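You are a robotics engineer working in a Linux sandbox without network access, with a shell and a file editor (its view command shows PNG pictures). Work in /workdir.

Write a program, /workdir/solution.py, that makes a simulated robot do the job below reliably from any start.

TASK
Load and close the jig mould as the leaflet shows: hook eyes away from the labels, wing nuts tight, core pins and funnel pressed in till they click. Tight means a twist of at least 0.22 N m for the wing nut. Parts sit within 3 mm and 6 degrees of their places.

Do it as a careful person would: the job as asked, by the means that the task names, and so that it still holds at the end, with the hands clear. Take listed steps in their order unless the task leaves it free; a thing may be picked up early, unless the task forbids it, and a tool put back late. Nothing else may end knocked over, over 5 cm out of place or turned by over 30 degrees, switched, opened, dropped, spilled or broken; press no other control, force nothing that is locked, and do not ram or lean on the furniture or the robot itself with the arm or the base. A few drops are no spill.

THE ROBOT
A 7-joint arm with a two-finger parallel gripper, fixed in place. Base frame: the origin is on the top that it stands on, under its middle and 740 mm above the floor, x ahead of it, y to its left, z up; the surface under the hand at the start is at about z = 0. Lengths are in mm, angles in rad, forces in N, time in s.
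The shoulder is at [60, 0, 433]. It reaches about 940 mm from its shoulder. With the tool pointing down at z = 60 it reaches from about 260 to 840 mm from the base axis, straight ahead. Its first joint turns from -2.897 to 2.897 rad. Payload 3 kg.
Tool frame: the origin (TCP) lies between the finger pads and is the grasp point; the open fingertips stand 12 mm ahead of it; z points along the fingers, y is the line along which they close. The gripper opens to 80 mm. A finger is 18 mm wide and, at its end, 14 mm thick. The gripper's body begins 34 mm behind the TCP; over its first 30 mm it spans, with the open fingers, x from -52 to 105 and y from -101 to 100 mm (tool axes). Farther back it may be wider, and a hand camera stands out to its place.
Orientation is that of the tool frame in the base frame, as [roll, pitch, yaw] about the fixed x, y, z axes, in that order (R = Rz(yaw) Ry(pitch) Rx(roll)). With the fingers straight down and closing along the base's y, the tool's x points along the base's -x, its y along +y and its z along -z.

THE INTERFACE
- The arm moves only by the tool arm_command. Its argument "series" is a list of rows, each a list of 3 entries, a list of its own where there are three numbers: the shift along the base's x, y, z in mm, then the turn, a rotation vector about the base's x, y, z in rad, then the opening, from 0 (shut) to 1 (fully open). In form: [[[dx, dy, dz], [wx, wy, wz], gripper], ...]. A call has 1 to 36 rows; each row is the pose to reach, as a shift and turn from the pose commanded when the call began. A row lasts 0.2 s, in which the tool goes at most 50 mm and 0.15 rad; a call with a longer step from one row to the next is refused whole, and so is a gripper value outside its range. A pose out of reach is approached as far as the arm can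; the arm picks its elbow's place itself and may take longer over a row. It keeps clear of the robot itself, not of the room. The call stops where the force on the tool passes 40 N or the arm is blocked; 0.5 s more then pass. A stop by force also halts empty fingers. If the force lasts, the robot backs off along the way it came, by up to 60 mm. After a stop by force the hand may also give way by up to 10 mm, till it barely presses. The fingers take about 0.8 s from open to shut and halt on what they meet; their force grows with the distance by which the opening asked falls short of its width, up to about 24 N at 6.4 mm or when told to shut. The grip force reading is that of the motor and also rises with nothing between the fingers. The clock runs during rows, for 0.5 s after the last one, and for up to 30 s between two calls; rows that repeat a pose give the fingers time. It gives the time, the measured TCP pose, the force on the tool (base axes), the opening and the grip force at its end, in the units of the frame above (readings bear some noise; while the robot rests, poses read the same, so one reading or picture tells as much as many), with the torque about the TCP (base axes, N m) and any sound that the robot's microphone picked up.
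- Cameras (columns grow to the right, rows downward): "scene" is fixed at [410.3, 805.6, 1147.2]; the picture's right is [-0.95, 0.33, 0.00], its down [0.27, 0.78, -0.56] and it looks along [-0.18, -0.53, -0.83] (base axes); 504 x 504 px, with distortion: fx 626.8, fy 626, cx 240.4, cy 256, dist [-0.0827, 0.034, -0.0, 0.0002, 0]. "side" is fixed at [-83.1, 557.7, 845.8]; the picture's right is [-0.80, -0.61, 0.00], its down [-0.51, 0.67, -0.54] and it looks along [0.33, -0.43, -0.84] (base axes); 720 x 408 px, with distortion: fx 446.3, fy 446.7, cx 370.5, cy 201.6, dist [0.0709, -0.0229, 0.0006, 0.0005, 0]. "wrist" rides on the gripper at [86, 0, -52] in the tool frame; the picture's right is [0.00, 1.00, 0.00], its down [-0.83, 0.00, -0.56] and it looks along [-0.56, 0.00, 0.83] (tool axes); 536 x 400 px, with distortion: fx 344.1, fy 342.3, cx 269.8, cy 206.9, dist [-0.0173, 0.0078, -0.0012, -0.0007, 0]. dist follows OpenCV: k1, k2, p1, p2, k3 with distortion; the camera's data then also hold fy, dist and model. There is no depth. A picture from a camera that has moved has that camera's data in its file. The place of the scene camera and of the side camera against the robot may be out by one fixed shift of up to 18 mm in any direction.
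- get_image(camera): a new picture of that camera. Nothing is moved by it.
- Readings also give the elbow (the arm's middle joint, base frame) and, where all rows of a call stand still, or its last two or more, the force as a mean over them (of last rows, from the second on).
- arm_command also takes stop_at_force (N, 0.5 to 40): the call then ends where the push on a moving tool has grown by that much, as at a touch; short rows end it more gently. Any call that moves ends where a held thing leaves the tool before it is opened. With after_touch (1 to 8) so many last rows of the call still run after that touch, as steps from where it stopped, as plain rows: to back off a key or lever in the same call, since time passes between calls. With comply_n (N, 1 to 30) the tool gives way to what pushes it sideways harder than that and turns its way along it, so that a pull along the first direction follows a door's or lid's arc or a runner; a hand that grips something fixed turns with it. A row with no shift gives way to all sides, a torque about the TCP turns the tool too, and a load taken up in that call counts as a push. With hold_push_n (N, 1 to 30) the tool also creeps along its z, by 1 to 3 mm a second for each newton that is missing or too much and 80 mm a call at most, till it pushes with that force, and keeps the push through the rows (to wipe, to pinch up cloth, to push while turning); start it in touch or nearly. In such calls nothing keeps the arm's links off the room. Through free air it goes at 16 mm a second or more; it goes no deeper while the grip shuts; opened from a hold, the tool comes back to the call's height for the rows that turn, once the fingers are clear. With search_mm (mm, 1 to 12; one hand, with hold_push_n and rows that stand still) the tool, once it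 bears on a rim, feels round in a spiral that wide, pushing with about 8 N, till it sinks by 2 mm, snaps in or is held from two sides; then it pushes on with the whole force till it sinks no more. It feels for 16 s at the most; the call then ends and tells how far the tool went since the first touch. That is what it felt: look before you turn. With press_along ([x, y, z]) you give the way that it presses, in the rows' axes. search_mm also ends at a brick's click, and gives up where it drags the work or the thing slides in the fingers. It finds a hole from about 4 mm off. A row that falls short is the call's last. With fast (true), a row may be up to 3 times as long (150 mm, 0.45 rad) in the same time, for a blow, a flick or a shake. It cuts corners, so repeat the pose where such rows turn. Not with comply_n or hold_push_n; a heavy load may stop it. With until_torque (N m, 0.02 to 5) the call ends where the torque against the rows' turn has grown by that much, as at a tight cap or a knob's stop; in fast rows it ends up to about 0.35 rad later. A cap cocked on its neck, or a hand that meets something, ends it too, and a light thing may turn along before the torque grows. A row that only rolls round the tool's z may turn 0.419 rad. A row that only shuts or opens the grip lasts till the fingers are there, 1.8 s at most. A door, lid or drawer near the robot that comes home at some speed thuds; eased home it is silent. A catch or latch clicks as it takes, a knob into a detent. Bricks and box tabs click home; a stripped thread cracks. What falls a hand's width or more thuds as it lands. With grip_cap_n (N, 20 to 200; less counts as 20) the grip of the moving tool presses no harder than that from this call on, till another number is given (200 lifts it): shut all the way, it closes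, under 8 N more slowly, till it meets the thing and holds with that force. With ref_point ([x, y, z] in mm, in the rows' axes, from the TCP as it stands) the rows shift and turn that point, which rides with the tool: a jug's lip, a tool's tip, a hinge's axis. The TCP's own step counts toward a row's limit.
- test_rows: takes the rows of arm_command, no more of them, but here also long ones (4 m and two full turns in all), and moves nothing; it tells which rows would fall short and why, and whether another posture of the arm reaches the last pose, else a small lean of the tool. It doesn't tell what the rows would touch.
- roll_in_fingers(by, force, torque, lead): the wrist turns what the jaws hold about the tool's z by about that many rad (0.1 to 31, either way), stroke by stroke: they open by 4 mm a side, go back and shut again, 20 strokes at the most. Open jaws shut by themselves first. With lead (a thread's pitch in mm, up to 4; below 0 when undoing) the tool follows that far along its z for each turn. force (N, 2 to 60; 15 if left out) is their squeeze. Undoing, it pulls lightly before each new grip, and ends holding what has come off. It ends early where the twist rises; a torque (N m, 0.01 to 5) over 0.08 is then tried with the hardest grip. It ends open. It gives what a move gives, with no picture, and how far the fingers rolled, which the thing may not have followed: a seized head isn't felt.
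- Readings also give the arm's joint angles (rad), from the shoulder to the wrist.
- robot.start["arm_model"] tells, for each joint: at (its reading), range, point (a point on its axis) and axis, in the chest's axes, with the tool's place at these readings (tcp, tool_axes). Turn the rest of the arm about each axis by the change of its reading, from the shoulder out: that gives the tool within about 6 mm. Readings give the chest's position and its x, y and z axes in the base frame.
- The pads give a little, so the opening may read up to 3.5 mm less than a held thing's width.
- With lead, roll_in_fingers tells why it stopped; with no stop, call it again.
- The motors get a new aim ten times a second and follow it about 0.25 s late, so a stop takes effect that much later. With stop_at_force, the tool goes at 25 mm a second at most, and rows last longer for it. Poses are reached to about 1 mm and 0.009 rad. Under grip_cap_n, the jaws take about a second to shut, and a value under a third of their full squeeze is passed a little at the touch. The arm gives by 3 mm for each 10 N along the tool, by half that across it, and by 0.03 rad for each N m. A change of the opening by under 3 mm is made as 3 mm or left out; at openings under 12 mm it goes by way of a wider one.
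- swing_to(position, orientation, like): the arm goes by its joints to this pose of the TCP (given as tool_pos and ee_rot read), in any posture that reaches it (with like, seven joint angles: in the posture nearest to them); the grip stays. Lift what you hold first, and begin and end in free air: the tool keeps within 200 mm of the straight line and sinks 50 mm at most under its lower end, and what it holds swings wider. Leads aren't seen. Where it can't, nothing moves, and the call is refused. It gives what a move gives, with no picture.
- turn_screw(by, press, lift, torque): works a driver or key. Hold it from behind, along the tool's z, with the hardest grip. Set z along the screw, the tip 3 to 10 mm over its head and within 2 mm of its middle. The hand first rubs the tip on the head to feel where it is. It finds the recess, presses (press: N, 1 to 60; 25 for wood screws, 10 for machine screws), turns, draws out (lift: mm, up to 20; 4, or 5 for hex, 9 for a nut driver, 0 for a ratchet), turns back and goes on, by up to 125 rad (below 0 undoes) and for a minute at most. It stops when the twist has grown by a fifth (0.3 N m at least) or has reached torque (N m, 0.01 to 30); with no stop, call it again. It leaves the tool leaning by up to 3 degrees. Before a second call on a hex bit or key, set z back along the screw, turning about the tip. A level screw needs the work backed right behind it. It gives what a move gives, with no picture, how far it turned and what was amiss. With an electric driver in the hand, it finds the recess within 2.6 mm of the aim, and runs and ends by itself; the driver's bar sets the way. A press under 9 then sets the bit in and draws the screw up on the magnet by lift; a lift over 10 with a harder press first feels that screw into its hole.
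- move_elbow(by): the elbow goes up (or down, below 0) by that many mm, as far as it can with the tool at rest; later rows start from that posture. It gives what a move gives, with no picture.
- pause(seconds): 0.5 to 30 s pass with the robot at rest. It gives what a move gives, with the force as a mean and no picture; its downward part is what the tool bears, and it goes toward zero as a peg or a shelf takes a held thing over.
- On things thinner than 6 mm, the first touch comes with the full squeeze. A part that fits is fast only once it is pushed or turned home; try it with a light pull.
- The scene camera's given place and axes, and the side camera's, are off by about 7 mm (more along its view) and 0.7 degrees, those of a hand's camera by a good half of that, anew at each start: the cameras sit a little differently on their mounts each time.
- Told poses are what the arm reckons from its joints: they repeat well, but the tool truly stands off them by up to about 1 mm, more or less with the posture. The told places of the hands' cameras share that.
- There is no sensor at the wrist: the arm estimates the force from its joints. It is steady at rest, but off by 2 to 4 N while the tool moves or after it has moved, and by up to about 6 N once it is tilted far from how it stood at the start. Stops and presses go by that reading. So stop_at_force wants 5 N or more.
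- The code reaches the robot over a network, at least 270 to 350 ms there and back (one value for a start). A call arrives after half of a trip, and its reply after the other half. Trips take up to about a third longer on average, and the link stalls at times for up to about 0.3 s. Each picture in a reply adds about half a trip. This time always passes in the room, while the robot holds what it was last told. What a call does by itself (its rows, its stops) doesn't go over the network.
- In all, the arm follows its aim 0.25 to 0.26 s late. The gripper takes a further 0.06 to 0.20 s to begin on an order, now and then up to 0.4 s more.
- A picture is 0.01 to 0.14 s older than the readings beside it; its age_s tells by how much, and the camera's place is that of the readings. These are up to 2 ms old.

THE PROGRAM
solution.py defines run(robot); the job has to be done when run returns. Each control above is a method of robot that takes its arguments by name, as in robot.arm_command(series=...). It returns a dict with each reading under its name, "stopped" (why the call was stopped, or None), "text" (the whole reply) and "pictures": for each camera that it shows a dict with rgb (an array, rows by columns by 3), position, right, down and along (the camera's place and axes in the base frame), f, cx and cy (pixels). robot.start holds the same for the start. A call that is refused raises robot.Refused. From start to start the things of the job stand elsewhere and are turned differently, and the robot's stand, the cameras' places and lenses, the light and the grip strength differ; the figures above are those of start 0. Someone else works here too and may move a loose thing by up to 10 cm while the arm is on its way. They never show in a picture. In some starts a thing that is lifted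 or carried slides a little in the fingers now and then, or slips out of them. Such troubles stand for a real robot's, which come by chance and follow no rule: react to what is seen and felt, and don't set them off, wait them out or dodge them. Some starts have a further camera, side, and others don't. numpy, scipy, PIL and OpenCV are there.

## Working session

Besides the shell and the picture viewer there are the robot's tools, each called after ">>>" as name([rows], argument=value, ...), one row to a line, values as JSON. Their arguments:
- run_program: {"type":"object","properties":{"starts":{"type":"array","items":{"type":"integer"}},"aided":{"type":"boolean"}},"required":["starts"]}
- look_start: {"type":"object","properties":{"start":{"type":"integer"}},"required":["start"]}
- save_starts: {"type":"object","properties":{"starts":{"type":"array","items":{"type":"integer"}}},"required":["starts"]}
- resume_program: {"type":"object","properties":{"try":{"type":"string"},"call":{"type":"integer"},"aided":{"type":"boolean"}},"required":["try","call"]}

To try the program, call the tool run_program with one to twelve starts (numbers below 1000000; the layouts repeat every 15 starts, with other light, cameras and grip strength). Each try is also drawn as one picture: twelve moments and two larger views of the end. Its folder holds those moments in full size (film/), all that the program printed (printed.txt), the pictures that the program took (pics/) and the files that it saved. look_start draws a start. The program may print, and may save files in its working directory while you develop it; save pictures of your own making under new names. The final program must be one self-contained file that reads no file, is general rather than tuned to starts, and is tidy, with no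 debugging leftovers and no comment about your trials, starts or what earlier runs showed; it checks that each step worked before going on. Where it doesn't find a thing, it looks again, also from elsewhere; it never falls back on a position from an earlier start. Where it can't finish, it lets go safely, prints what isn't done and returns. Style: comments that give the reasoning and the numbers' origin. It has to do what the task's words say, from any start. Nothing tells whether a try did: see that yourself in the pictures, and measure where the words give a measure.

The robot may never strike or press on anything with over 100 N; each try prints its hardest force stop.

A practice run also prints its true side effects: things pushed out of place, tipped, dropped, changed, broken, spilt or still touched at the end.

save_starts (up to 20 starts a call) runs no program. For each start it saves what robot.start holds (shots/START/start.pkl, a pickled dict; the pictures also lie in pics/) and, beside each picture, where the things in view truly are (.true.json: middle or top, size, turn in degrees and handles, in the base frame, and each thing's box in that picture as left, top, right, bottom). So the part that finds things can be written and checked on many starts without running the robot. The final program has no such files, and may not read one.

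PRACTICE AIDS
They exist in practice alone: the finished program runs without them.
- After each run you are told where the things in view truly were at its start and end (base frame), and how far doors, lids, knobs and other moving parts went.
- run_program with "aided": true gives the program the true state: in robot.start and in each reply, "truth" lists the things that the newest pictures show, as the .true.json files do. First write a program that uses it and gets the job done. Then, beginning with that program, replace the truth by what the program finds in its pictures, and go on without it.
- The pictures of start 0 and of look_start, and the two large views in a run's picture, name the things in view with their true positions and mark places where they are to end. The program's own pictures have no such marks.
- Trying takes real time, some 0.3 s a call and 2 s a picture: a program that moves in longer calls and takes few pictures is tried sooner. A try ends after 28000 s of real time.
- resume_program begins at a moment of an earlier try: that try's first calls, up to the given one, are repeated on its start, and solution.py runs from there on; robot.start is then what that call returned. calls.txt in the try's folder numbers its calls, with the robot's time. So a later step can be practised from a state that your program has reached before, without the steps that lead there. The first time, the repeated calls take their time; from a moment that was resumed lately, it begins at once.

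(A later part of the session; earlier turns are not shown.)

```bash
cd /workdir; cat src/d_arm.py
```

```text
# ----------------------------------------------------------------------------------------------
# The arm
# ----------------------------------------------------------------------------------------------

class Chain:
    """The arm's joints. The controller follows a path with the least joint motion, and so does this."""

    def __init__(self, start):
        model, chest = start["arm_model"], np.array(start["chest position"])
        self.zero = np.array(model["at"])
        self.low, self.high = np.array(model["range"]).T
        self.points, self.axes = np.array(model["point"]) + chest, unit(model["axis"])
        self.tcp, self.tool = np.array(model["tcp"]) + chest, np.array(model["tool_axes"]).T

    def forward(self, joints):
        """For each posture: the tool's place and axes, the Jacobian (m, rad) and the joints' places."""
        rotation, shift = np.tile(np.eye(3), (len(joints), 1, 1)), np.zeros((len(joints), 3))
        points, axes = [], []
        for point, axis, angle in zip(self.points, self.axes, (joints - self.zero).T):
            points.append(rotation @ point + shift)
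            axes.append(rotation @ axis)
            rotation = rotation @ Rotation.from_rotvec(angle[:, None] * axis).as_matrix()
            shift = points[-1] - rotation @ point
        tcp, points, axes = rotation @ self.tcp + shift, np.stack(points, 1), np.stack(axes, 1)
        jacobian = np.concatenate([np.cross(axes, tcp[:, None] - points) / 1000, axes], 2).transpose(0, 2, 1)
        return tcp, rotation @ self.tool, jacobian, points

    def follow(self, joints, path):
        """The postures at the path's end and the worst strain on the way, for each first posture."""
        joints = np.atleast_2d(joints).astype(float)
        worst = np.zeros(len(joints))
        for place in path:
            for _ in range(3):
                tcp, rotation, jacobian, points = self.forward(joints)
                spin = Rotation.from_matrix(place[:3, :3] @ rotation.transpose(0, 2, 1)).as_rotvec()
                error = np.c_[(place[:3, 3] - tcp) / 1000, spin]
                across = jacobian.transpose(0, 2, 1)
                joints = joints + (across @ np.linalg.solve(jacobian @ across + 1e-4 * np.eye(6), error[..., None]))[..., 0]
            worst = np.maximum(worst, self.strain(joints, points) + 9 * (np.abs(error).max(1) > 0.015))
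        return joints, worst

    def strain(self, joints, points):
        """0 for an easy posture, 1 and more with a joint at its end or the elbow swung down low."""
        room = np.minimum(joints - self.low, self.high - joints) - 0.03
        wanted = np.array([0.4, 0.3, 0.4, 0.15, 0.3, 0.2, 0.4])
        return np.maximum((1 - room / wanted).clip(0).max(1) ** 2, (620 - points[:, 3, 2]).clip(0) ** 2 / 220 ** 2)

    def alternatives(self, joints, place):
        """Two chains of postures, one each way, that leave the tool where it is."""
        postures = np.array([joints, joints], float)
        way = np.array([[1.0], [-1.0]]) * np.linalg.svd(self.forward(postures[:1])[2])[2][0, -1]
        chains, alive = ([], []), [True, True]
        for _ in range(40):
            free = np.linalg.svd(self.forward(postures)[2])[2][:, -1]
            way = free * np.sign((free * way).sum(1, keepdims=True))
            postures, strain = self.follow(postures + 0.15 * way, [place])
            for side in (0, 1):
                alive[side] = alive[side] and strain[side] < 1
                if alive[side]:
                    chains[side].append(postures[side])
        return chains


class Arm:
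    """Moves the tool. Every move counts from where the tool is measured to be."""

    def __init__(self, robot):
        self.robot, self.chain, self.reading = robot, Chain(robot.start), robot.start
        self.opening = min(80.0, self.width)
        self.error = np.zeros(3)  # of the told place, up to 1 mm; the latest picture's data tell it

    @property
    def place(self):
        result = pose(*self.reading["tool_pos"] + self.error)
        result[:3, :3] = Rotation.from_euler("xyz", self.reading["ee_rot"]).as_matrix()
        return result

    @property
    def height(self):
        return self.place[2, 3]

    @property
    def width(self):
        return self.reading["width"]

    @property
    def joints(self):
        return np.array(self.reading["joint angles"])

    def rows(self, poses):
        rows, start, last = [], self.place, np.zeros(3)
        for place in poses:
            spin = turn_between(start, place)
            last = min((spin, spin - 2 * PI * unit(spin)), key=lambda v: np.linalg.norm(v - last))
            shift = place[:3, 3] - start[:3, 3]
            shift = np.round(shift) if place is poses[-1] else shift  # the arm moves in whole millimetres
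            rows.append([shift.tolist(), last.tolist(), self.opening / 80])
        return rows

    def command(self, poses, **options):
        """One call with a row for each pose. Tells whether it was stopped."""
        self.reading = self.robot.arm_command(series=self.rows(poses), **options)
        return bool(self.reading["stopped"])

    def reaches(self, path):
        """Ask the robot whether it can follow the path from where it stands."""
        poses = between(self.place, path, 45)
        stride = len(poses) // 36 + 1
        reply = self.robot.test_rows(series=self.rows(poses[::-stride][::-1]))
        return "would fall short" not in reply["text"]

    def go(self, *path, step=40):
        """Move through free air, step mm in each row of 0.2 s."""
        poses = between(self.place, path, step)
        for first in range(0, len(poses), 22):  # 22 rows stay under half a turn
            part = poses[first:first + 22]
            stopped = self.command(part)
            if not stopped and distance(self.place, part[-1]) > 2:  # the arm had been sprung by a push
                stopped = self.command(between(self.place, part[-1:], step)[:22])
            if stopped:
                raise Trouble("the arm " + self.reading["stopped"].partition(";")[0])
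            if distance(self.place, part[-1]) > 4:
                raise FellShort("the arm did not get there")

    def rise(self, z, step=20):
        """Go straight up; where the reach ends, go on aslant towards the middle of the arm's range."""
        if self.height < z - 1:
            try:
                self.go(at_height(self.place, z), step=step)
            except FellShort:
                radius, azimuth = to_polar(self.place)[:2]
                aside = 45 * np.sign(450 - radius) * np.array([np.cos(azimuth), np.sin(azimuth)])
                self.go(shifted(at_height(self.place, z), *aside), step=step)

    def trim(self, goal):
        """Correct the pose, unless it is within half of the arm's steps of 1 mm and 0.0087 rad."""
        spin = np.round(0.95 * turn_between(self.place, goal) / 0.0087) * 0.0087
        if not spin.any() and np.abs(goal - self.place)[:3, 3].max() < 0.56:
            return False
        trimmed = turn(spin) @ self.place
        trimmed[:3, 3] = goal[:3, 3]
        self.go(trimmed, step=10)
        return True

    def feel(self, goal, step=1.6, force=6):
        """Go straight to the goal unless something is touched, and tell whether it was.

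        A touch on something rigid peaks at about 14 N for each mm of the row's length.
        """
        poses = between(self.place, [goal], step)
        return any(self.command(poses[first:first + 36], stop_at_force=force) for first in range(0, len(poses), 36))

    def lower(self, z, step=1.6, force=6):
        return self.feel(at_height(self.place, z), step, force)

    def press(self, force, rows, path=(), **options):
        """Push downwards with that force for so many rows, then along the path. Tells whether it clicked."""
        self.command([self.place] * rows + list(path), hold_push_n=force, press_along=[0, 0, -1], **options)
        return any(sound in self.reading["text"].partition("heard")[2] for sound in ("snap", "click"))

    def ease(self):
        """Take the push off slowly, so that nothing springs: the arm gives 0.3 mm for each newton."""
        if self.reading["force"][2] > 5:
            self.command(between(self.place, [shifted(self.place, z=0.3 * (self.reading["force"][2] - 2))], 2))

    def grip(self, opening):
        self.opening = float(np.clip(opening, 0, 80))
        self.command([self.place])
        return self.width

    def swing(self, postures):
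        """Go through other postures at the same tool pose, in steps that keep the tool within 5 mm."""
        position, angles = list(self.reading["tool_pos"]), list(self.reading["ee_rot"])
        for posture in postures[::-5][::-1]:
            try:
                self.reading = self.robot.swing_to(position=position, orientation=angles, like=posture.tolist())
            except self.robot.Refused:
                return

    def routes(self, start, joints, goal, then, clear):
        """Ways from start to goal after which the poses `then` are in reach, the easiest first.

        Each is (cost, first leg, change of posture, second leg, last posture). Close to its column the
        arm must hold its wrist outwards, far away inwards; about 350 mm out the forearm is upright and
        either is possible, so the posture is changed there.
        """
        here, there = to_polar(start), to_polar(goal)
        rest = between(goal, then, 40)
        found = []

        def leg(a, b):
            """Close to the column the hand has no room to turn: it then goes straight out and straight in."""
            corners = [a, *(np.r_[max(end[0], 280), end[1:]] for end in (a, b)), b]
            ways = arc(a, b), [place for ends in zip(corners, corners[1:]) for place in arc(*ends)]
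            return next((way for way in ways if clear(way)), None)

        for way in (0, 1):
            change = wrapped(there[3] - here[3])
            there[3] = here[3] + change - way * 2 * PI * np.sign(change)
            effort = 0.05 * abs(there[3] - here[3])
            direct = leg(here, there)
            if direct:
                end, strain = self.chain.follow(joints, direct + rest)
                found.append((strain[0] + effort, strain[0], direct, [], [], end[0]))
                if found[-1][0] < 0.3:
                    break
            for radius in (350, 270):
                middle = np.r_[radius, (here + there)[1:4] / 2, 0, 0]
                first, second = leg(here, middle), leg(middle, there)
                if not first or not second:
                    continue
                halfway, first_strain = self.chain.follow(joints, first)
                if first_strain[0] >= 1:
                    continue
                chains = self.chain.alternatives(halfway[0], first[-1])
                swings = [[]] + [chain[:k + 1] for chain in chains for k in range(1, len(chain), 2)]
                ends, strains = self.chain.follow([(swing or halfway)[-1] for swing in swings], second + rest)
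                for swing, end, strain in zip(swings, ends, np.maximum(strains, first_strain[0])):
                    found.append((strain + effort + 0.15 + 0.01 * len(swing), strain, first, swing, second, end))
        # The last joint's range is lopsided: with the fifth wound the other way, little of it is left.
        found.sort(key=lambda route: route[0] + 0.2 * max(0, route[-1][4] - 0.5))
        return [route[:1] + route[2:] for route in found if route[1] < 1]

    def travel(self, goal, then, clear, step=40):
        """Take the easiest route that the robot itself finds in reach."""
        for _ in range(2):
            for _, first, swing, second, _ in self.routes(self.place, self.joints, goal, then, clear)[:6]:
                if self.reaches(first + ([] if swing else second + list(then))):
                    self.go(*first, step=step)
                    self.swing(swing)
                    if swing and not self.reaches(second + list(then)):
                        break
                    return self.go(*second, step=step)
            else:
                break
        raise NoWay("no way to that pose")
```

```bash
cd /workdir; cat src/e_bench.py
```

```text
# ----------------------------------------------------------------------------------------------
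# What stands where
# ----------------------------------------------------------------------------------------------

# The wrist camera's told pose on the hand: it looks 0.597 rad away from the fingers' direction.
TOLD_MOUNT = pose(86.2, 0, -51.9) @ turn([0, -0.597, 0]) @ pose(yaw=PI / 2)
# The hand behind the fingers: its body in two steps, the box on its back, the camera and the wrist.
HAND = boxes((-22, 22, -101, 101, -60, -34), (-32, 32, -101, 101, -100, -50), (-52, -28, -17, 17, -78, -44),
             (22, 105, -16, 16, -66, -34), (-46, 46, -46, 46, -220, -100))
# The robot's own plate, which hangs over the table, and its column with the 30 mm that the controller keeps.
STAND = boxes((-200, 149, -130, 220, 75, 100), (-10, 162, -60, 60, 115, 430), (-10, 135, -100, 100, 115, 430))
CARRY = 115  # at this height every load passes over the studs and nuts, and the arm still reaches its own foot


def finger_boxes(opening):
    return np.vstack([boxes((-9, 9, *sorted((side * opening / 2, side * (opening / 2 + out))), z0, z1))
                      for side in (-1, 1) for out, z0, z1 in ((14.5, -6, 12), (20, -16, -6), (27, -34, -16))])


class Thing:
    """Something on the table. Once it is in the mould, `seat` is its pose in the mould's frame."""

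    def __init__(self, name, shape, place):
        self.name, self.shape, self.place, self.seat = name, shape, place, None
        self.home = place


class Bench:
    """The things on the table as the camera has found them, and what the hand holds."""

    def __init__(self, robot, arm):
        self.robot, self.arm, self.mount, self.wood = robot, arm, TOLD_MOUNT, None
        self.things, self.views, self.mould, self.held, self.in_hand = [], [], None, None, None
        self.strangers = np.zeros((0, 4, 3))  # boxes round whatever else stands near

    def look(self, without=None):
        picture = self.robot.get_image(camera="wrist")["pictures"]["wrist"]
        camera = pose(*picture["position"])
        camera[:3, :3] = Rotation.from_matrix(np.array([picture[axis] for axis in ("right", "down", "along")]).T).as_matrix()
        tool = camera @ inverse(TOLD_MOUNT)
        self.arm.error = tool[:3, 3] - self.arm.reading["tool_pos"]
        if self.held:
            self.held.place = tool @ self.in_hand
        return View(picture, tool, self.arm.width, self.mount, self.wood, [thing for thing in self.things if thing is not without])

    def loose(self, name):
        return [thing for thing in self.things if thing.name == name and thing.seat is None]

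    def seated(self, name=None):
        return [thing for thing in self.things if thing.seat is not None and name in (None, thing.name)]

    # --- room for the hand

    def obstacles(self, *but):
        return np.vstack([STAND] + [moved(thing.place, thing.shape.boxes) for thing in self.things
                                    if thing is not self.held and thing not in but])

    def clear(self, path):
        """Whether the hand and its load pass everything that is known by 2 mm or more."""
        solids = [HAND, finger_boxes(self.arm.width)] + ([moved(self.in_hand, self.held.shape.boxes)] if self.held else [])
        solids, obstacles = np.vstack(solids), self.obstacles()
        return all(gap(moved(place, solids), obstacles) > 2 for place in between(path[0], path, 25))

    def travel(self, goal, then=()):
        self.arm.travel(goal, then, self.clear, 30 if self.held else 40)

    # --- looking round

    def look_down_at(self, x, y):
        """A picture of that spot from 330 mm, above the leaflets; None if the arm cannot get there.

        The camera looks straight down, except far out, where the arm's reach ends.
        """
        radius, azimuth = to_polar(pose(x, y))[:2]
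        for lean in np.clip((820 - radius) / 300, 0, 1) * np.array([0.597, 0.3, 0]):
            camera = hand(0, 0, 330, 0, lean) @ TOLD_MOUNT
            ahead = camera[0, 3] - camera[2, 3] * camera[0, 2] / camera[2, 2]
            try:
                self.climb()
                self.travel(from_polar([max(radius, 315) - ahead, azimuth, 330, azimuth, 0, lean]))
                return self.look()
            except NoWay:
                continue
        return None

    def climb(self):
        """Come up to the height of the survey, away from the column and from the leaflet."""
        if self.arm.height < 200:
            azimuth = to_polar(self.arm.place)[1]
            for aside in (0, 0.4, -0.4, 0.8, -0.8):
                goal = from_polar([350, azimuth + aside, CARRY, azimuth + aside, 0, 0])
                if self.clear([goal, at_height(goal, 330)]):
                    self.travel(goal, [at_height(goal, 330)])
                    break
        self.arm.rise(330, 40)

    def descend(self):
        """Come down to the carrying height where there is room."""
        azimuth = to_polar(self.mould.place)[1]
        for aside in (0, 0.4, -0.4, 0.8, -0.8):
            goal = from_polar([350, azimuth + aside, CARRY, azimuth + aside, 0, 0])
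            if self.clear([at_height(goal, 330), goal]) and gap(moved(goal, HAND), self.strangers) > 30:
                self.travel(at_height(goal, 300), [goal])
                return self.arm.go(goal)
        raise Trouble("no room to bring the hand down")

    def views_of(self, spots):
        """Pictures of the spots, taken in one sweep round the robot from its nearer end."""
        spots = sorted(spots, key=lambda spot: to_polar(pose(*spot))[1])
        ends = [abs(to_polar(pose(*spot))[1] - to_polar(self.arm.place)[1]) for spot in (spots[0], spots[-1])]
        views = [self.look_down_at(*spot) for spot in (spots if ends[0] <= ends[1] else spots[::-1])]
        return [view for view in views if view]

    def views_round(self, spot):
        """Up to three pictures of a spot from close by, each from another side."""
        views, arm = [], self.arm
        self.arm.grip(80)
        yaws = list(yaw_of(arm.place) + np.arange(0, 2 * PI, PI / 4))
        while yaws and len(views) < 3:
            yaws.sort(key=lambda yaw: abs(wrapped(yaw - yaw_of(arm.place))))
            try:
                self.travel(hand(*spot[:2], CARRY + 25, yaws.pop(0)))
                views.append(self.look())
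            except NoWay:
                continue
        return views

    def sightings(self, kind, views, heights=None):
        """The poses at which the views show a kind of thing that is not yet known, the surest first."""
        found = []
        for view, height in itertools.product(views, heights or [kind.height]):
            eye = view.camera[:3, 3]
            for score, place in view.search(kind, height, view.middle(), 380):
                top = apply(place, kind.rings[0][1].mean(0))
                behind = (eye + (top - eye) * (eye[2] + 2) / (eye[2] - top[2]))[None]
                if not any(thing.shape.hides(apply(inverse(thing.place), behind), apply(inverse(thing.place), eye), 2)[0]
                           for thing in self.things if thing.place[2, 3] + thing.shape.top > height + 3):
                    found.append((score, place))
        # What stands at the height that was assumed is seen at the same place from elsewhere.
        ranked = [(score + 0.3 * max([other for other, there in found if there is not place and distance(there, place) < 4],
                                     default=0), place) for score, place in found if score > 0.48]
        places = []
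        for _, place in sorted(ranked, key=lambda sighting: -sighting[0]):
            if all(distance(place, other) > 18 for other in places):
                places.append(place)
        return places

    def enter(self, wanted, views):
        """Add the things that the views show, up to the wanted numbers. Tells whether all are known."""
        for name, count in wanted.items():
            missing = count - len(self.loose(name))
            if missing > 0:
                self.things += [Thing(name, KINDS[name].shape, place) for place in self.sightings(KINDS[name], views)[:missing]]
        return all(len(self.loose(name)) == count for name, count in wanted.items())

    def find_mould(self):
        """Look round the robot till the mould's base is seen, and calibrate the camera on the way."""
        views = []
        for radius, degrees in ((320, (-90, -55, -20, 15, 50)), (580, range(-100, 61, 27)), (380, (-160, -125, 85, 120, 155))):
            views += self.views_of([AXIS + radius * np.array([np.cos(a), np.sin(a)]) for a in np.radians(degrees)])
            # Most of what is seen is the table's top; all tints are judged against its colour.
            self.wood = np.median([chroma(view.image[::4, ::4]) for view in views], (0, 1, 2))
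            for view in views:
                view.wood = self.wood
            self.mount = calibrate(views, TOLD_MOUNT)
            if self.enter({"mould base": 1}, views):
                self.mould = self.things[0]
                return views
        raise Trouble("the mould's base was not found")

    def find_mould_again(self):
        """Seek the mould round its last place, by its cover once that is on."""
        top = self.uppermost()
        for x, y in ((0, 0), (0, 90), (-110, 40), (110, 40)):
            view = self.look_down_at(*apply(self.mould.place, (x, y, 0))[:2])
            if view is None:
                continue
            if self.fit_mould(view) > 0.4:
                return
            view.things = []
            for score, place in view.search(KINDS[top.name], top.place[2, 3], top.place[:2, 3], 150)[:1]:
                if score > 0.35:
                    self.move_mould(at_height(place, 0))
                    self.mould.home = self.mould.place
                    return
        raise Trouble("the mould was not found again")

    def survey(self, wanted):
        """Find the wanted loose things anew: round the mould first, then further out, then by the robot."""
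        first = self.mould is None
        views = self.find_mould() if first else self.find_mould_again() or []
        self.things = [thing for thing in self.things if thing.name not in wanted or thing.seat is not None]
        rounds = [[(-290, -60), (-290, 120), (0, 190), (280, 100), (280, -60)],
                  [(-430, -150), (-450, 50), (-330, 270), (-130, 60), (130, 60), (330, 270), (450, 50), (430, -170)]]
        for spots in rounds:
            views += self.views_of(apply(self.mould.place, [(*spot, 0) for spot in spots])[:, :2])
            if first and spots is rounds[0]:
                self.mount = calibrate(views, self.mount, [(BASE, self.mould.place)])
                self.enter({"leaflet": 1}, views)
            if self.enter(wanted, views):
                break
        self.views = views
        self.enter_rack(views)
        if first:
            self.enter_strangers(views)
        self.descend()

    def enter_rack(self, views):
        """The hooks' rack lies under any hook that waits, in one of four ways."""
        places = [at_height(hook.place @ pose(-x), 0) for hook in self.loose("hook")[:1] for x in POCKETS]
        fits = [(support * len(view.visible_edges(RACK, place)), place) for view in views for guess in places
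                for place, support in [view.fit(RACK, guess, [3, 3, 0, 0, 0, 0.03])]]
        if fits:
            place = max(fits, key=lambda fit: fit[0])[1]
            if not self.loose("rack"):
                self.things.append(Thing("rack", RACK, place))
            self.loose("rack")[0].place = place

    def enter_strangers(self, views):
        """Put boxes round the spots near the parts through which no view sees the table's wood."""
        parts = np.array([thing.place[:2, 3] for thing in self.things if thing.name != "leaflet"])
        spots = dots(*(np.arange(low - 200, high + 200, 15) for low, high in zip(parts.min(0), parts.max(0))), 0)
        spots = spots[np.linalg.norm(spots[:, None, :2] - parts, axis=2).min(1) < 200]
        for middle, *edges in self.obstacles():
            flat = np.array([edge * (1, 1, 0) for edge in edges if np.hypot(*edge[:2]) > 1])
            along = np.abs((spots - middle) @ unit(flat).T) - np.linalg.norm(flat, axis=1)
            spots = spots[along.max(1) > 45]
        heights = np.zeros(len(spots))
        standing = np.ones(len(spots), bool)
        for z in (10, 50, 90, 130):
            shown, free = np.zeros(len(spots), bool), np.zeros(len(spots), bool)
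            for view in views:
                shows = view.shows(spots + (0, 0, z))
                shown |= shows
                free |= shows & (view.likeness(("wood", ring(4, z)), np.c_[spots, heights * 0]) > 0.3)
            standing &= ~free & (shown | (z > 10))
            heights[standing] = z + 30
        self.strangers = boxes(*[(x - 8, x + 8, y - 8, y + 8, 0, top) for (x, y, _), top in zip(spots, heights) if top])

    # --- measuring from close by

    def measure(self, thing, reach=12):
        """Measure a loose thing anew. Tells whether it is still within reach of where it was."""
        twist = 0.3 * bool(KINDS[thing.name].period)
        place, support = self.look(without=thing).locate(thing.shape, thing.place, reach, twist, [3, 3, 0, 0, 0, twist / 4])
        if support > 0.45:
            thing.place = place
        return support > 0.45

    def follow(self, thing, riders, reach):
        """Measure a thing that is slid about, and move what lies on it along."""
        self.arm.grip(80)
        place, support = self.look(without=thing).locate(thing.shape, thing.place, reach, reach / 50, [2, 2, 0, 0, 0, 0.03])
        if support < 0.3:
            raise Lost(f"the {thing.name} is not where it was")
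        for member in (*riders, thing):
            member.place = place @ inverse(thing.place) @ member.place

    def measure_mould(self, view, reach=20):
        """Measure the mould anew. Tells whether it is still within reach of where it was."""
        before, top = self.mould.place, self.uppermost()
        if self.fit_mould(view) > 0.4:
            return True
        place, _ = view.locate(top.shape, top.place, reach, 0.1, [2, 2, 0, 0, 0, 0.03], top)
        self.move_mould(at_height(place, before[2, 3]))
        if self.fit_mould(view) > 0.45:
            return True
        self.move_mould(before)
        return False

    def uppermost(self):
        return (self.seated("cover") or [self.mould])[0]

    def fit_mould(self, view):
        """Fit the base together with all that is seated in it, and give the share of edges explained."""
        start = self.mould.place
        members = [(self.mould, np.eye(4))] + [(thing, thing.seat) for thing in self.seated() if thing.shape in (COVER, INSERT)]
        sights = [(view, thing.shape, lambda change, seat=seat: adjusted(start, change) @ seat, thing) for thing, seat in members]
        change, support = fit_edges(sights, [3, 3, 0.6, 0.003, 0.003, 0.02], (7, 5, 3, 2, 1.5, 1.5))
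        counts = [len(view.visible_edges(shape, placing(change), but)) for _, shape, placing, but in sights]
        support = np.dot(support, counts) / max(sum(counts), 1)
        if support > 0.4:
            self.move_mould(adjusted(start, change))
        return support

    def move_mould(self, place):
        """It stands on the table, whose height the arm knows to about 1 mm."""
        self.mould.place = pose(*place[:2, 3], np.clip(place[2, 3], -1.2, 1.2), yaw_of(place))
        for thing in self.seated():
            thing.place = self.mould.place @ thing.seat

    def measure_held(self, view):
        """Find the load's pose in the hand, and give the share of its edges that is explained.

        It is taken to be where it was, unless a slide or a turn between the pads fits clearly better.
        """
        thing = self.held

        def fitted(start, doubt):
            sight = view, thing.shape, lambda change: adjusted(view.tool, change) @ start, thing
            change, support = fit_edges([sight], doubt, (4, 2.5, 1.5, 1.5))
            return support[0], adjusted(np.eye(4), change) @ start

        def oddness(in_hand):
            """A part seen end on looks alike when it is turned and when it is shifted; the lesser move is believed."""
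            return 0.01 * distance(in_hand, self.in_hand) + 0.6 * np.linalg.norm(turn_between(in_hand, self.in_hand))

        support, in_hand = fitted(self.in_hand, [0.6, 0.3, 0.4, 0.008, 0.012, 0.008])
        slides = np.array([pose(x, 0, z) @ turn([0, pitch, 0]) @ self.in_hand for x in np.arange(-16, 16.1)
                           for z in np.arange(-5, 14.1) for pitch in np.arange(-0.42, 0.43, 0.07)])
        edges = view.visible_edges(thing.shape, thing.place, thing)
        scores = view.agreement(edges[::len(edges) // 90 + 1], view.tool @ slides, 1.5).reshape(-1, 13)
        level = slides.reshape(-1, 13, 4, 4)[np.argsort(-scores[:, 6])[:9:3], 6]
        merit = support - oddness(in_hand) + 0.06
        for slide in (*level, *slides[np.argsort(-scores.ravel())[:40:8]]):
            other_support, other = fitted(slide, [1.5, 0.3, 1.5, 0.01, 0.04, 0.01])
            if other_support - oddness(other) > merit:
                merit, support, in_hand = other_support - oddness(other), other_support, other
        self.in_hand, thing.place = in_hand, view.tool @ in_hand
        return support
```

```bash
cd /workdir; cat src/f_hands.py
```

```text
# ----------------------------------------------------------------------------------------------
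# Picking up and bringing to the mould
# ----------------------------------------------------------------------------------------------

class Grip:
    """The hand's pose on a part, the opening to come with, and the width that a good hold reads."""

    def __init__(self, place, opening, width, cost=0.0):
        self.place, self.opening, self.width, self.cost = place, opening, width, cost

    def way(self, thing):
        """The hand's poses on its way to the thing: at the carrying height, 40 mm off, and there."""
        there = thing.place @ self.place
        near = there @ pose(z=-40)
        return at_height(near, CARRY), near, there


def all_round(z, opening, width):
    return [Grip(hand(0, 0, z, yaw), opening, width) for yaw in np.arange(0, 2 * PI, PI / 8)]


ACROSS = (-PI / 2, PI / 2)  # the fingers close along the part's x
# The fingertips reach 12 mm past the TCP; these heights leave them 2 mm or more above what lies beneath.
GRIPS = {
    INSERT: [Grip(hand(0, y, 23.5, yaw, lean), 48, 31.5, cost + 1.5 * abs(lean)) for yaw in ACROSS
             for y, cost in ((-14, 0), (-26, 0.15), (25, 0.15), (32, 0.4)) for lean in (0, -0.2, 0.2, -0.4)]
    + [Grip(hand(0, 0, 23.5, yaw, lean), 80, 71.5, 0.8 + 1.5 * abs(lean)) for yaw in (0, PI) for lean in (0, -0.2, -0.4)],
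    HOOK: [Grip(hand(-9, 6.5, 10.2, yaw), 16, 1.2) for yaw in ACROSS],  # by its shank, over the rack's channel
    DOWEL: all_round(37, 30, 11.2),
    COVER: [Grip(hand(0, BOSS_Y, 25, yaw), 56, 31.7) for yaw in ACROSS],
    WASHER: all_round(14.5, 40, 20.6),
    # Up to 0.5 rad off its wings the pads still hold the nut by its hub.
    NUT: [Grip(hand(0, 0, 14.5, yaw + aside), 34, 15.2, abs(aside) / 2) for yaw in (0, PI) for aside in (0, -0.42, 0.42)]
    + [Grip(hand(0, 0, 14.5, yaw), 54, 37.2, 0.6) for yaw in ACROSS],
    PIN: all_round(14.5, 28, 12.8),
    FUNNEL: all_round(17, 46, 29.6),
}


def touches(spots):
    """Ways to rest the shut fingertips, or one of the open ones, on one of these spots."""
    ways = []
    for spot, yaw, lean, aside in itertools.product(spots, np.arange(0, 2 * PI, PI / 8), (0, -0.3, 0.3, -0.5, 0.6), (0, -47, 47)):
        place = hand(*spot, yaw, lean) @ pose(7 * np.sign(lean), aside, -12)
        ways.append(Grip(place, 80 * bool(aside), 0, 0.5 * bool(aside) + 1.5 * abs(lean) + 0.004 * np.hypot(*spot[:2])))
    return ways


# The heavy mould slides out from between the pads unless one of them is behind the boss that it is drawn by.
TOWS = [Grip(hand(0, BOSS_Y, 27, yaw + aside), 56, 31.7, 2 * abs(aside)) for yaw in (0, PI) for aside in (0, -0.4, 0.4, -0.7, 0.7, -0.9, 0.9)]
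TOUCHES = {INSERT: touches(dots((-10, 0, 10), (-26, 26), 18)), RACK: touches(dots(np.arange(-72, 73, 24), (-19,), 18))}
ANY_TURN = (DOWEL, WASHER, NUT, PIN, FUNNEL)  # these may go to their seats turned in any way


def awkwardness(place):
    """The wrist is at ease with the camera towards the robot, but near the column with it outwards."""
    radius, azimuth, _, yaw = to_polar(place)[:4]
    return 0.12 * abs(wrapped(yaw - azimuth - PI * (radius < 300)))


class Hands:
    """Chooses grips, picks parts up and brings them over their seats."""

    def __init__(self, arm, bench):
        self.arm, self.bench, self.known_reach = arm, bench, {}
        self.grip = self.origin = None  # how the load is held, and where it was taken from

    def in_reach(self, place):
        """Whether the arm's model finds a way down to the pose."""
        key = tuple(np.round(to_polar(place) / (15, 0.06, 15, 0.1, 0.1, 0.1)))
        if key not in self.known_reach:
            self.known_reach[key] = bool(self.arm.routes(self.arm.place, self.arm.joints, at_height(place, CARRY),
                                                         [place], lambda path: True))
        return self.known_reach[key]

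    def crowding(self, thing, grip):
        """A cost for how closely the hand would pass other things on its way to the grip."""
        solids = np.vstack([HAND, finger_boxes(grip.opening)])
        solids = np.vstack([moved(place, solids) for place in between(grip.way(thing)[0], grip.way(thing)[1:], 20)])
        room = gap(solids, self.bench.obstacles(thing))
        if room < 2.5 or gap(moved(thing.place @ grip.place, HAND), boxes((-2e3, 2e3, -2e3, 2e3, -50, 0))) < 5:
            return np.inf
        return 0.03 * max(0, 12 - room) + 0.06 * max(0, 20 - gap(solids, self.bench.strangers))

    def seat_options(self, shape, seat, grip):
        """The seat, turned in the ways that are open to the part in this grip, the easiest first."""
        seats = [seat]
        if shape in ANY_TURN:
            seats = [spun(seat, yaw + aside - yaw_of(seat @ grip)) for yaw in ACROSS for aside in (0, -0.5, 0.5)]
        options = []
        for option in seats:
            there = self.bench.mould.place @ option @ grip
            solids = np.vstack([moved(shifted(there, z=up), HAND) for up in (0, 25, 50)])
            if gap(solids, self.bench.obstacles()) > 3:
                options.append((awkwardness(there) + 0.3 * abs(np.cos(yaw_of(option @ grip))), option, there))
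        return sorted(options, key=lambda option: option[0])

    def plans(self, things, seat=None, grips=None):
        """The (thing, grip) that can be picked up and, if a seat is given, put there: the best first."""
        plans = []
        for thing in things:
            for grip in GRIPS[thing.shape] if grips is None else grips:
                cost = grip.cost + awkwardness(thing.place @ grip.place) + self.crowding(thing, grip)
                if cost < np.inf:
                    options = [(0, None, None)] if seat is None else self.seat_options(thing.shape, seat, grip.place)
                    plans += [(cost + options[0][0], thing, grip, options)] if options else []
        for _, thing, grip, options in sorted(plans, key=lambda plan: plan[0]):
            if any(there is None or self.in_reach(there) for _, _, there in options):
                yield thing, grip

    def come_over(self, plans, shift=(0, 0)):
        """Go above the first of the plans that the arm can follow; None if there is none."""
        self.arm.rise(CARRY)
        for thing, grip in itertools.islice(plans, 10):
            high, near, there = grip.way(thing)
            try:
                self.bench.travel(high, [near, there, shifted(there, *shift)])
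                return thing, grip
            except NoWay:
                continue
        return None

    def stand_over(self, point, depth):
        """An upright pose at the point from which the hand can go so far down, and up again.

        Close to the column the arm may have to take another posture for it.
        """
        arm = self.arm
        overs = [hand(*point, yaw_of(arm.place) + half) for half in (0, PI)]
        if arm.reaches([at_height(overs[0], arm.height), shifted(overs[0], z=-depth), shifted(overs[0], z=25)]):
            return overs[0]
        arm.rise(CARRY)
        for over in overs:
            try:
                self.bench.travel(at_height(over, CARRY), [shifted(over, z=-depth)])
                return over
            except NoWay:
                continue
        raise Trouble("the hand cannot stand over the part")

    def make_room(self, thing, parts, seat):
        """Slide a thing by the shortest free way to where the parts (itself, or those on it) can be taken."""
        bench, group = self.bench, [thing, *(part for part in parts if part is not thing)]
        places, others = [member.place for member in group], bench.obstacles(*group)
        least = min(4, gap(moved(thing.place, thing.shape.boxes), others) - 0.5)
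        for (room, cost), reach, angle in itertools.product(((20, 0.2), (8, 0.5)), range(30, 151, 20), np.arange(0, 2 * PI, PI / 8)):
            shift = reach * np.array([np.cos(angle), np.sin(angle)])
            way = [moved(shifted(thing.place, *shift * share), thing.shape.boxes) for share in np.arange(0.125, 1.1, 0.125)]
            if gap(np.vstack(way), others) < least or gap(way[-1], np.vstack([others, bench.strangers])) < 15:
                continue
            for member, place in zip(group, places):
                member.place = shifted(place, *shift)
            roomy = all(any(grip.cost < cost and gap(moved(part.place @ grip.place, HAND), others) > room
                            and self.in_reach(part.place @ grip.place) for _, grip in self.plans([part], seat))
                        for part in parts)
            for member, place in zip(group, places):
                member.place = place
            if roomy and self.slide(thing, shift, group[1:]):
                return
        raise NoWay(f"no room can be made round the {thing.name}")

    def slide(self, thing, shift, riders=()):
        """Draw a thing along the table under a fingertip. Tells whether the hand had a way to do so."""
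        arm, bench = self.arm, self.bench
        others = bench.obstacles(thing, *riders)

        def free(touch):
            solids = moved(thing.place @ touch.place, np.vstack([HAND, finger_boxes(touch.opening)]))
            return all(gap(moved(pose(*np.multiply(shift, share)), solids), others) > 2.5 for share in np.arange(0, 1.1, 0.125))

        ways = sorted(TOUCHES[thing.shape], key=lambda touch: touch.cost + awkwardness(thing.place @ touch.place))
        plan = self.come_over(((thing, touch) for touch in ways if free(touch) and self.crowding(thing, touch) < np.inf), shift)
        if plan is None:
            return False
        bench.follow(thing, riders, 8)
        _, near, there = plan[1].way(thing)
        arm.grip(plan[1].opening)
        arm.go(at_height(near, arm.height), near, there @ pose(z=-8), step=20)
        arm.feel(there @ pose(z=6))
        start = arm.place
        # The pads hold better than the table does; the push is kept above the error of its reading.
        arm.press(9, 3)
        for goal in between(start, [shifted(start, *shift)], 16):
            if arm.height < start[2, 3] - 5:  # the fingertip is slipping off
                break
            arm.press(9, 0, between(arm.place, [at_height(goal, arm.height)], 4))
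        arm.ease()
        for member in (thing, *riders):
            member.place = shifted(member.place, *(arm.place - start)[:2, 3])
        arm.go(arm.place @ pose(z=-40), step=15)
        arm.rise(CARRY)
        bench.follow(thing, riders, 30)
        return True

    def pick(self, thing, grip):
        """From above the thing: look twice, since it may have been moved, and take it."""
        arm, bench = self.arm, self.bench
        arm.grip(grip.opening)
        for _ in range(2):
            if not bench.measure(thing) or self.crowding(thing, grip) == np.inf:
                raise Lost(f"the {thing.name} is not where it was")
            _, near, there = grip.way(thing)
            if arm.height > near[2, 3] + 10:
                arm.go(at_height(near, arm.height), near, step=25)
        self.close_on(thing, grip, near, there)
        # The pads centre and square the part across themselves; along them it stays as it lay.
        x, _, z = (inverse(arm.place) @ there)[:3, 3]
        bench.held, bench.in_hand, self.grip, self.origin = thing, pose(x, 0, z) @ inverse(grip.place), grip, thing.place

    def close_on(self, thing, grip, near, there):
        arm = self.arm
        arm.trim(near)
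        goal = shifted(arm.place, *(there - near)[:2, 3], there[2, 3] - arm.height)
        # The force reading swings in a quick move, so a stop counts only if it comes again in a slow one.
        if arm.feel(goal, step=4, force=7) and arm.feel(goal) and distance(arm.place, goal) > 1.5:
            arm.go(near, step=15)
            raise Lost(f"the fingers touched something on their way to the {thing.name}")
        if abs(arm.grip(0) - grip.width) > 2:
            arm.grip(grip.opening)
            arm.go(near, step=15)
            raise Lost(f"the fingers did not close on the {thing.name}")

    def lift(self):
        self.arm.rise(self.arm.height + 15, step=5)  # pins and dowels are drawn out of holes
        self.arm.rise(CARRY)

    def check_hold(self, view):
        thing = self.bench.held
        if self.arm.width < self.grip.width - 3 or self.bench.measure_held(view) < 0.3:
            raise Lost(f"the {thing.name} is no longer in the fingers as it was")

    def bring(self, seat, hover):
        """Hold the load `hover` mm over its seat, as measured in pictures that show both."""
        arm, bench = self.arm, self.bench
        for _, seat, there in self.seat_options(bench.held.shape, seat, inverse(bench.in_hand)):
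            try:
                bench.travel(at_height(there, CARRY), [there])
                break
            except NoWay:
                continue
        else:
            raise NoWay(f"no way to the seat of the {bench.held.name}")
        self.align(seat, hover)
        return seat

    def align(self, seat, hover):
        arm, bench = self.arm, self.bench
        for _ in range(5):
            view = bench.look()
            self.check_hold(view)
            if not bench.measure_mould(view) and bench.held.shape is not COVER:
                raise Lost("the mould is not where it was")
            goal = shifted(bench.mould.place @ seat, z=hover) @ inverse(bench.in_hand)
            if gap(moved(shifted(goal, z=-hover), HAND), bench.obstacles()) < 1:
                raise Trouble(f"the {bench.held.name} has turned in the fingers")
            settled = distance(arm.place, goal) < 2 and np.linalg.norm(turn_between(arm.place, goal)) < 0.03
            if arm.height > goal[2, 3] + 8:
                arm.go(at_height(goal, arm.height), shifted(goal, z=3), step=20)
            if arm.trim(goal) and settled:
                arm.trim(goal)
            if settled:
                return
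        raise Trouble(f"the {bench.held.name} does not keep still in the fingers")

    def above(self, seat):
        """How far the load still is above its seat."""
        return (self.arm.place @ self.bench.in_hand - self.bench.mould.place @ seat)[2, 3]

    def holds(self):
        return self.bench.held is not None and self.arm.width > self.grip.width / 2

    def put_back(self):
        """Set the load down where it was taken from, which may be a hole in a holder."""
        arm, bench, thing = self.arm, self.bench, self.bench.held
        arm.ease()
        self.lift()
        bench.measure_held(bench.look())
        there = self.origin @ inverse(bench.in_hand)
        bench.travel(at_height(there, CARRY), [there])
        arm.go(shifted(there, z=20), step=20)
        arm.trim(shifted(there, z=20))
        arm.lower(there[2, 3] - 3)
        if thing.shape in (DOWEL, PIN, FUNNEL) and arm.height > there[2, 3] + 4:
            arm.press(10, 5, search_mm=4)
        thing.place, bench.held = self.origin, None
        arm.grip(self.grip.opening)
        arm.go(arm.place @ pose(z=-40), step=15)

    def draw_mould(self, goal, near_enough):
        """Slide the covered mould along the table, by the cover's boss, till its middle is at the goal."""
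        arm, bench = self.arm, self.bench
        cover = bench.seated("cover")[0]
        for _ in range(5):
            shift = goal - bench.mould.place[:2, 3]
            if np.hypot(*shift) < near_enough:
                return
            tows = [tow for tow in TOWS if gap(moved(shifted(cover.place @ tow.place, *shift), HAND), STAND) > 3]
            plan = self.come_over(self.plans([cover], grips=tows), shift)
            if plan is None:
                raise NoWay("no way to the cover's boss")
            arm.grip(plan[1].opening)
            if not bench.measure_mould(bench.look()):
                raise Lost("the mould is not where it was")
            _, near, there = plan[1].way(cover)
            arm.go(near, step=20)
            self.close_on(cover, plan[1], near, there)
            # The arm and the pads give by about 6 mm before the mould follows.
            arm.command(between(arm.place, [shifted(arm.place, *shift + 6 * unit(shift))], 4))
            bench.move_mould(shifted(bench.mould.place, *shift))
            arm.grip(70)
            arm.rise(CARRY)
            if not bench.measure_mould(bench.look(), 40):
                raise Lost("the mould has not followed the hand")
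        raise Trouble("the mould cannot be slid along the table")

    def let_go(self, seat, more):
        """Open by so much more than the part's width and leave it in the mould."""
        thing, self.bench.held = self.bench.held, None
        thing.seat, thing.place = seat, self.bench.mould.place @ seat
        self.arm.ease()
        self.arm.grip(self.grip.width + more)
        self.arm.rise(self.arm.height + 25, step=12)
```

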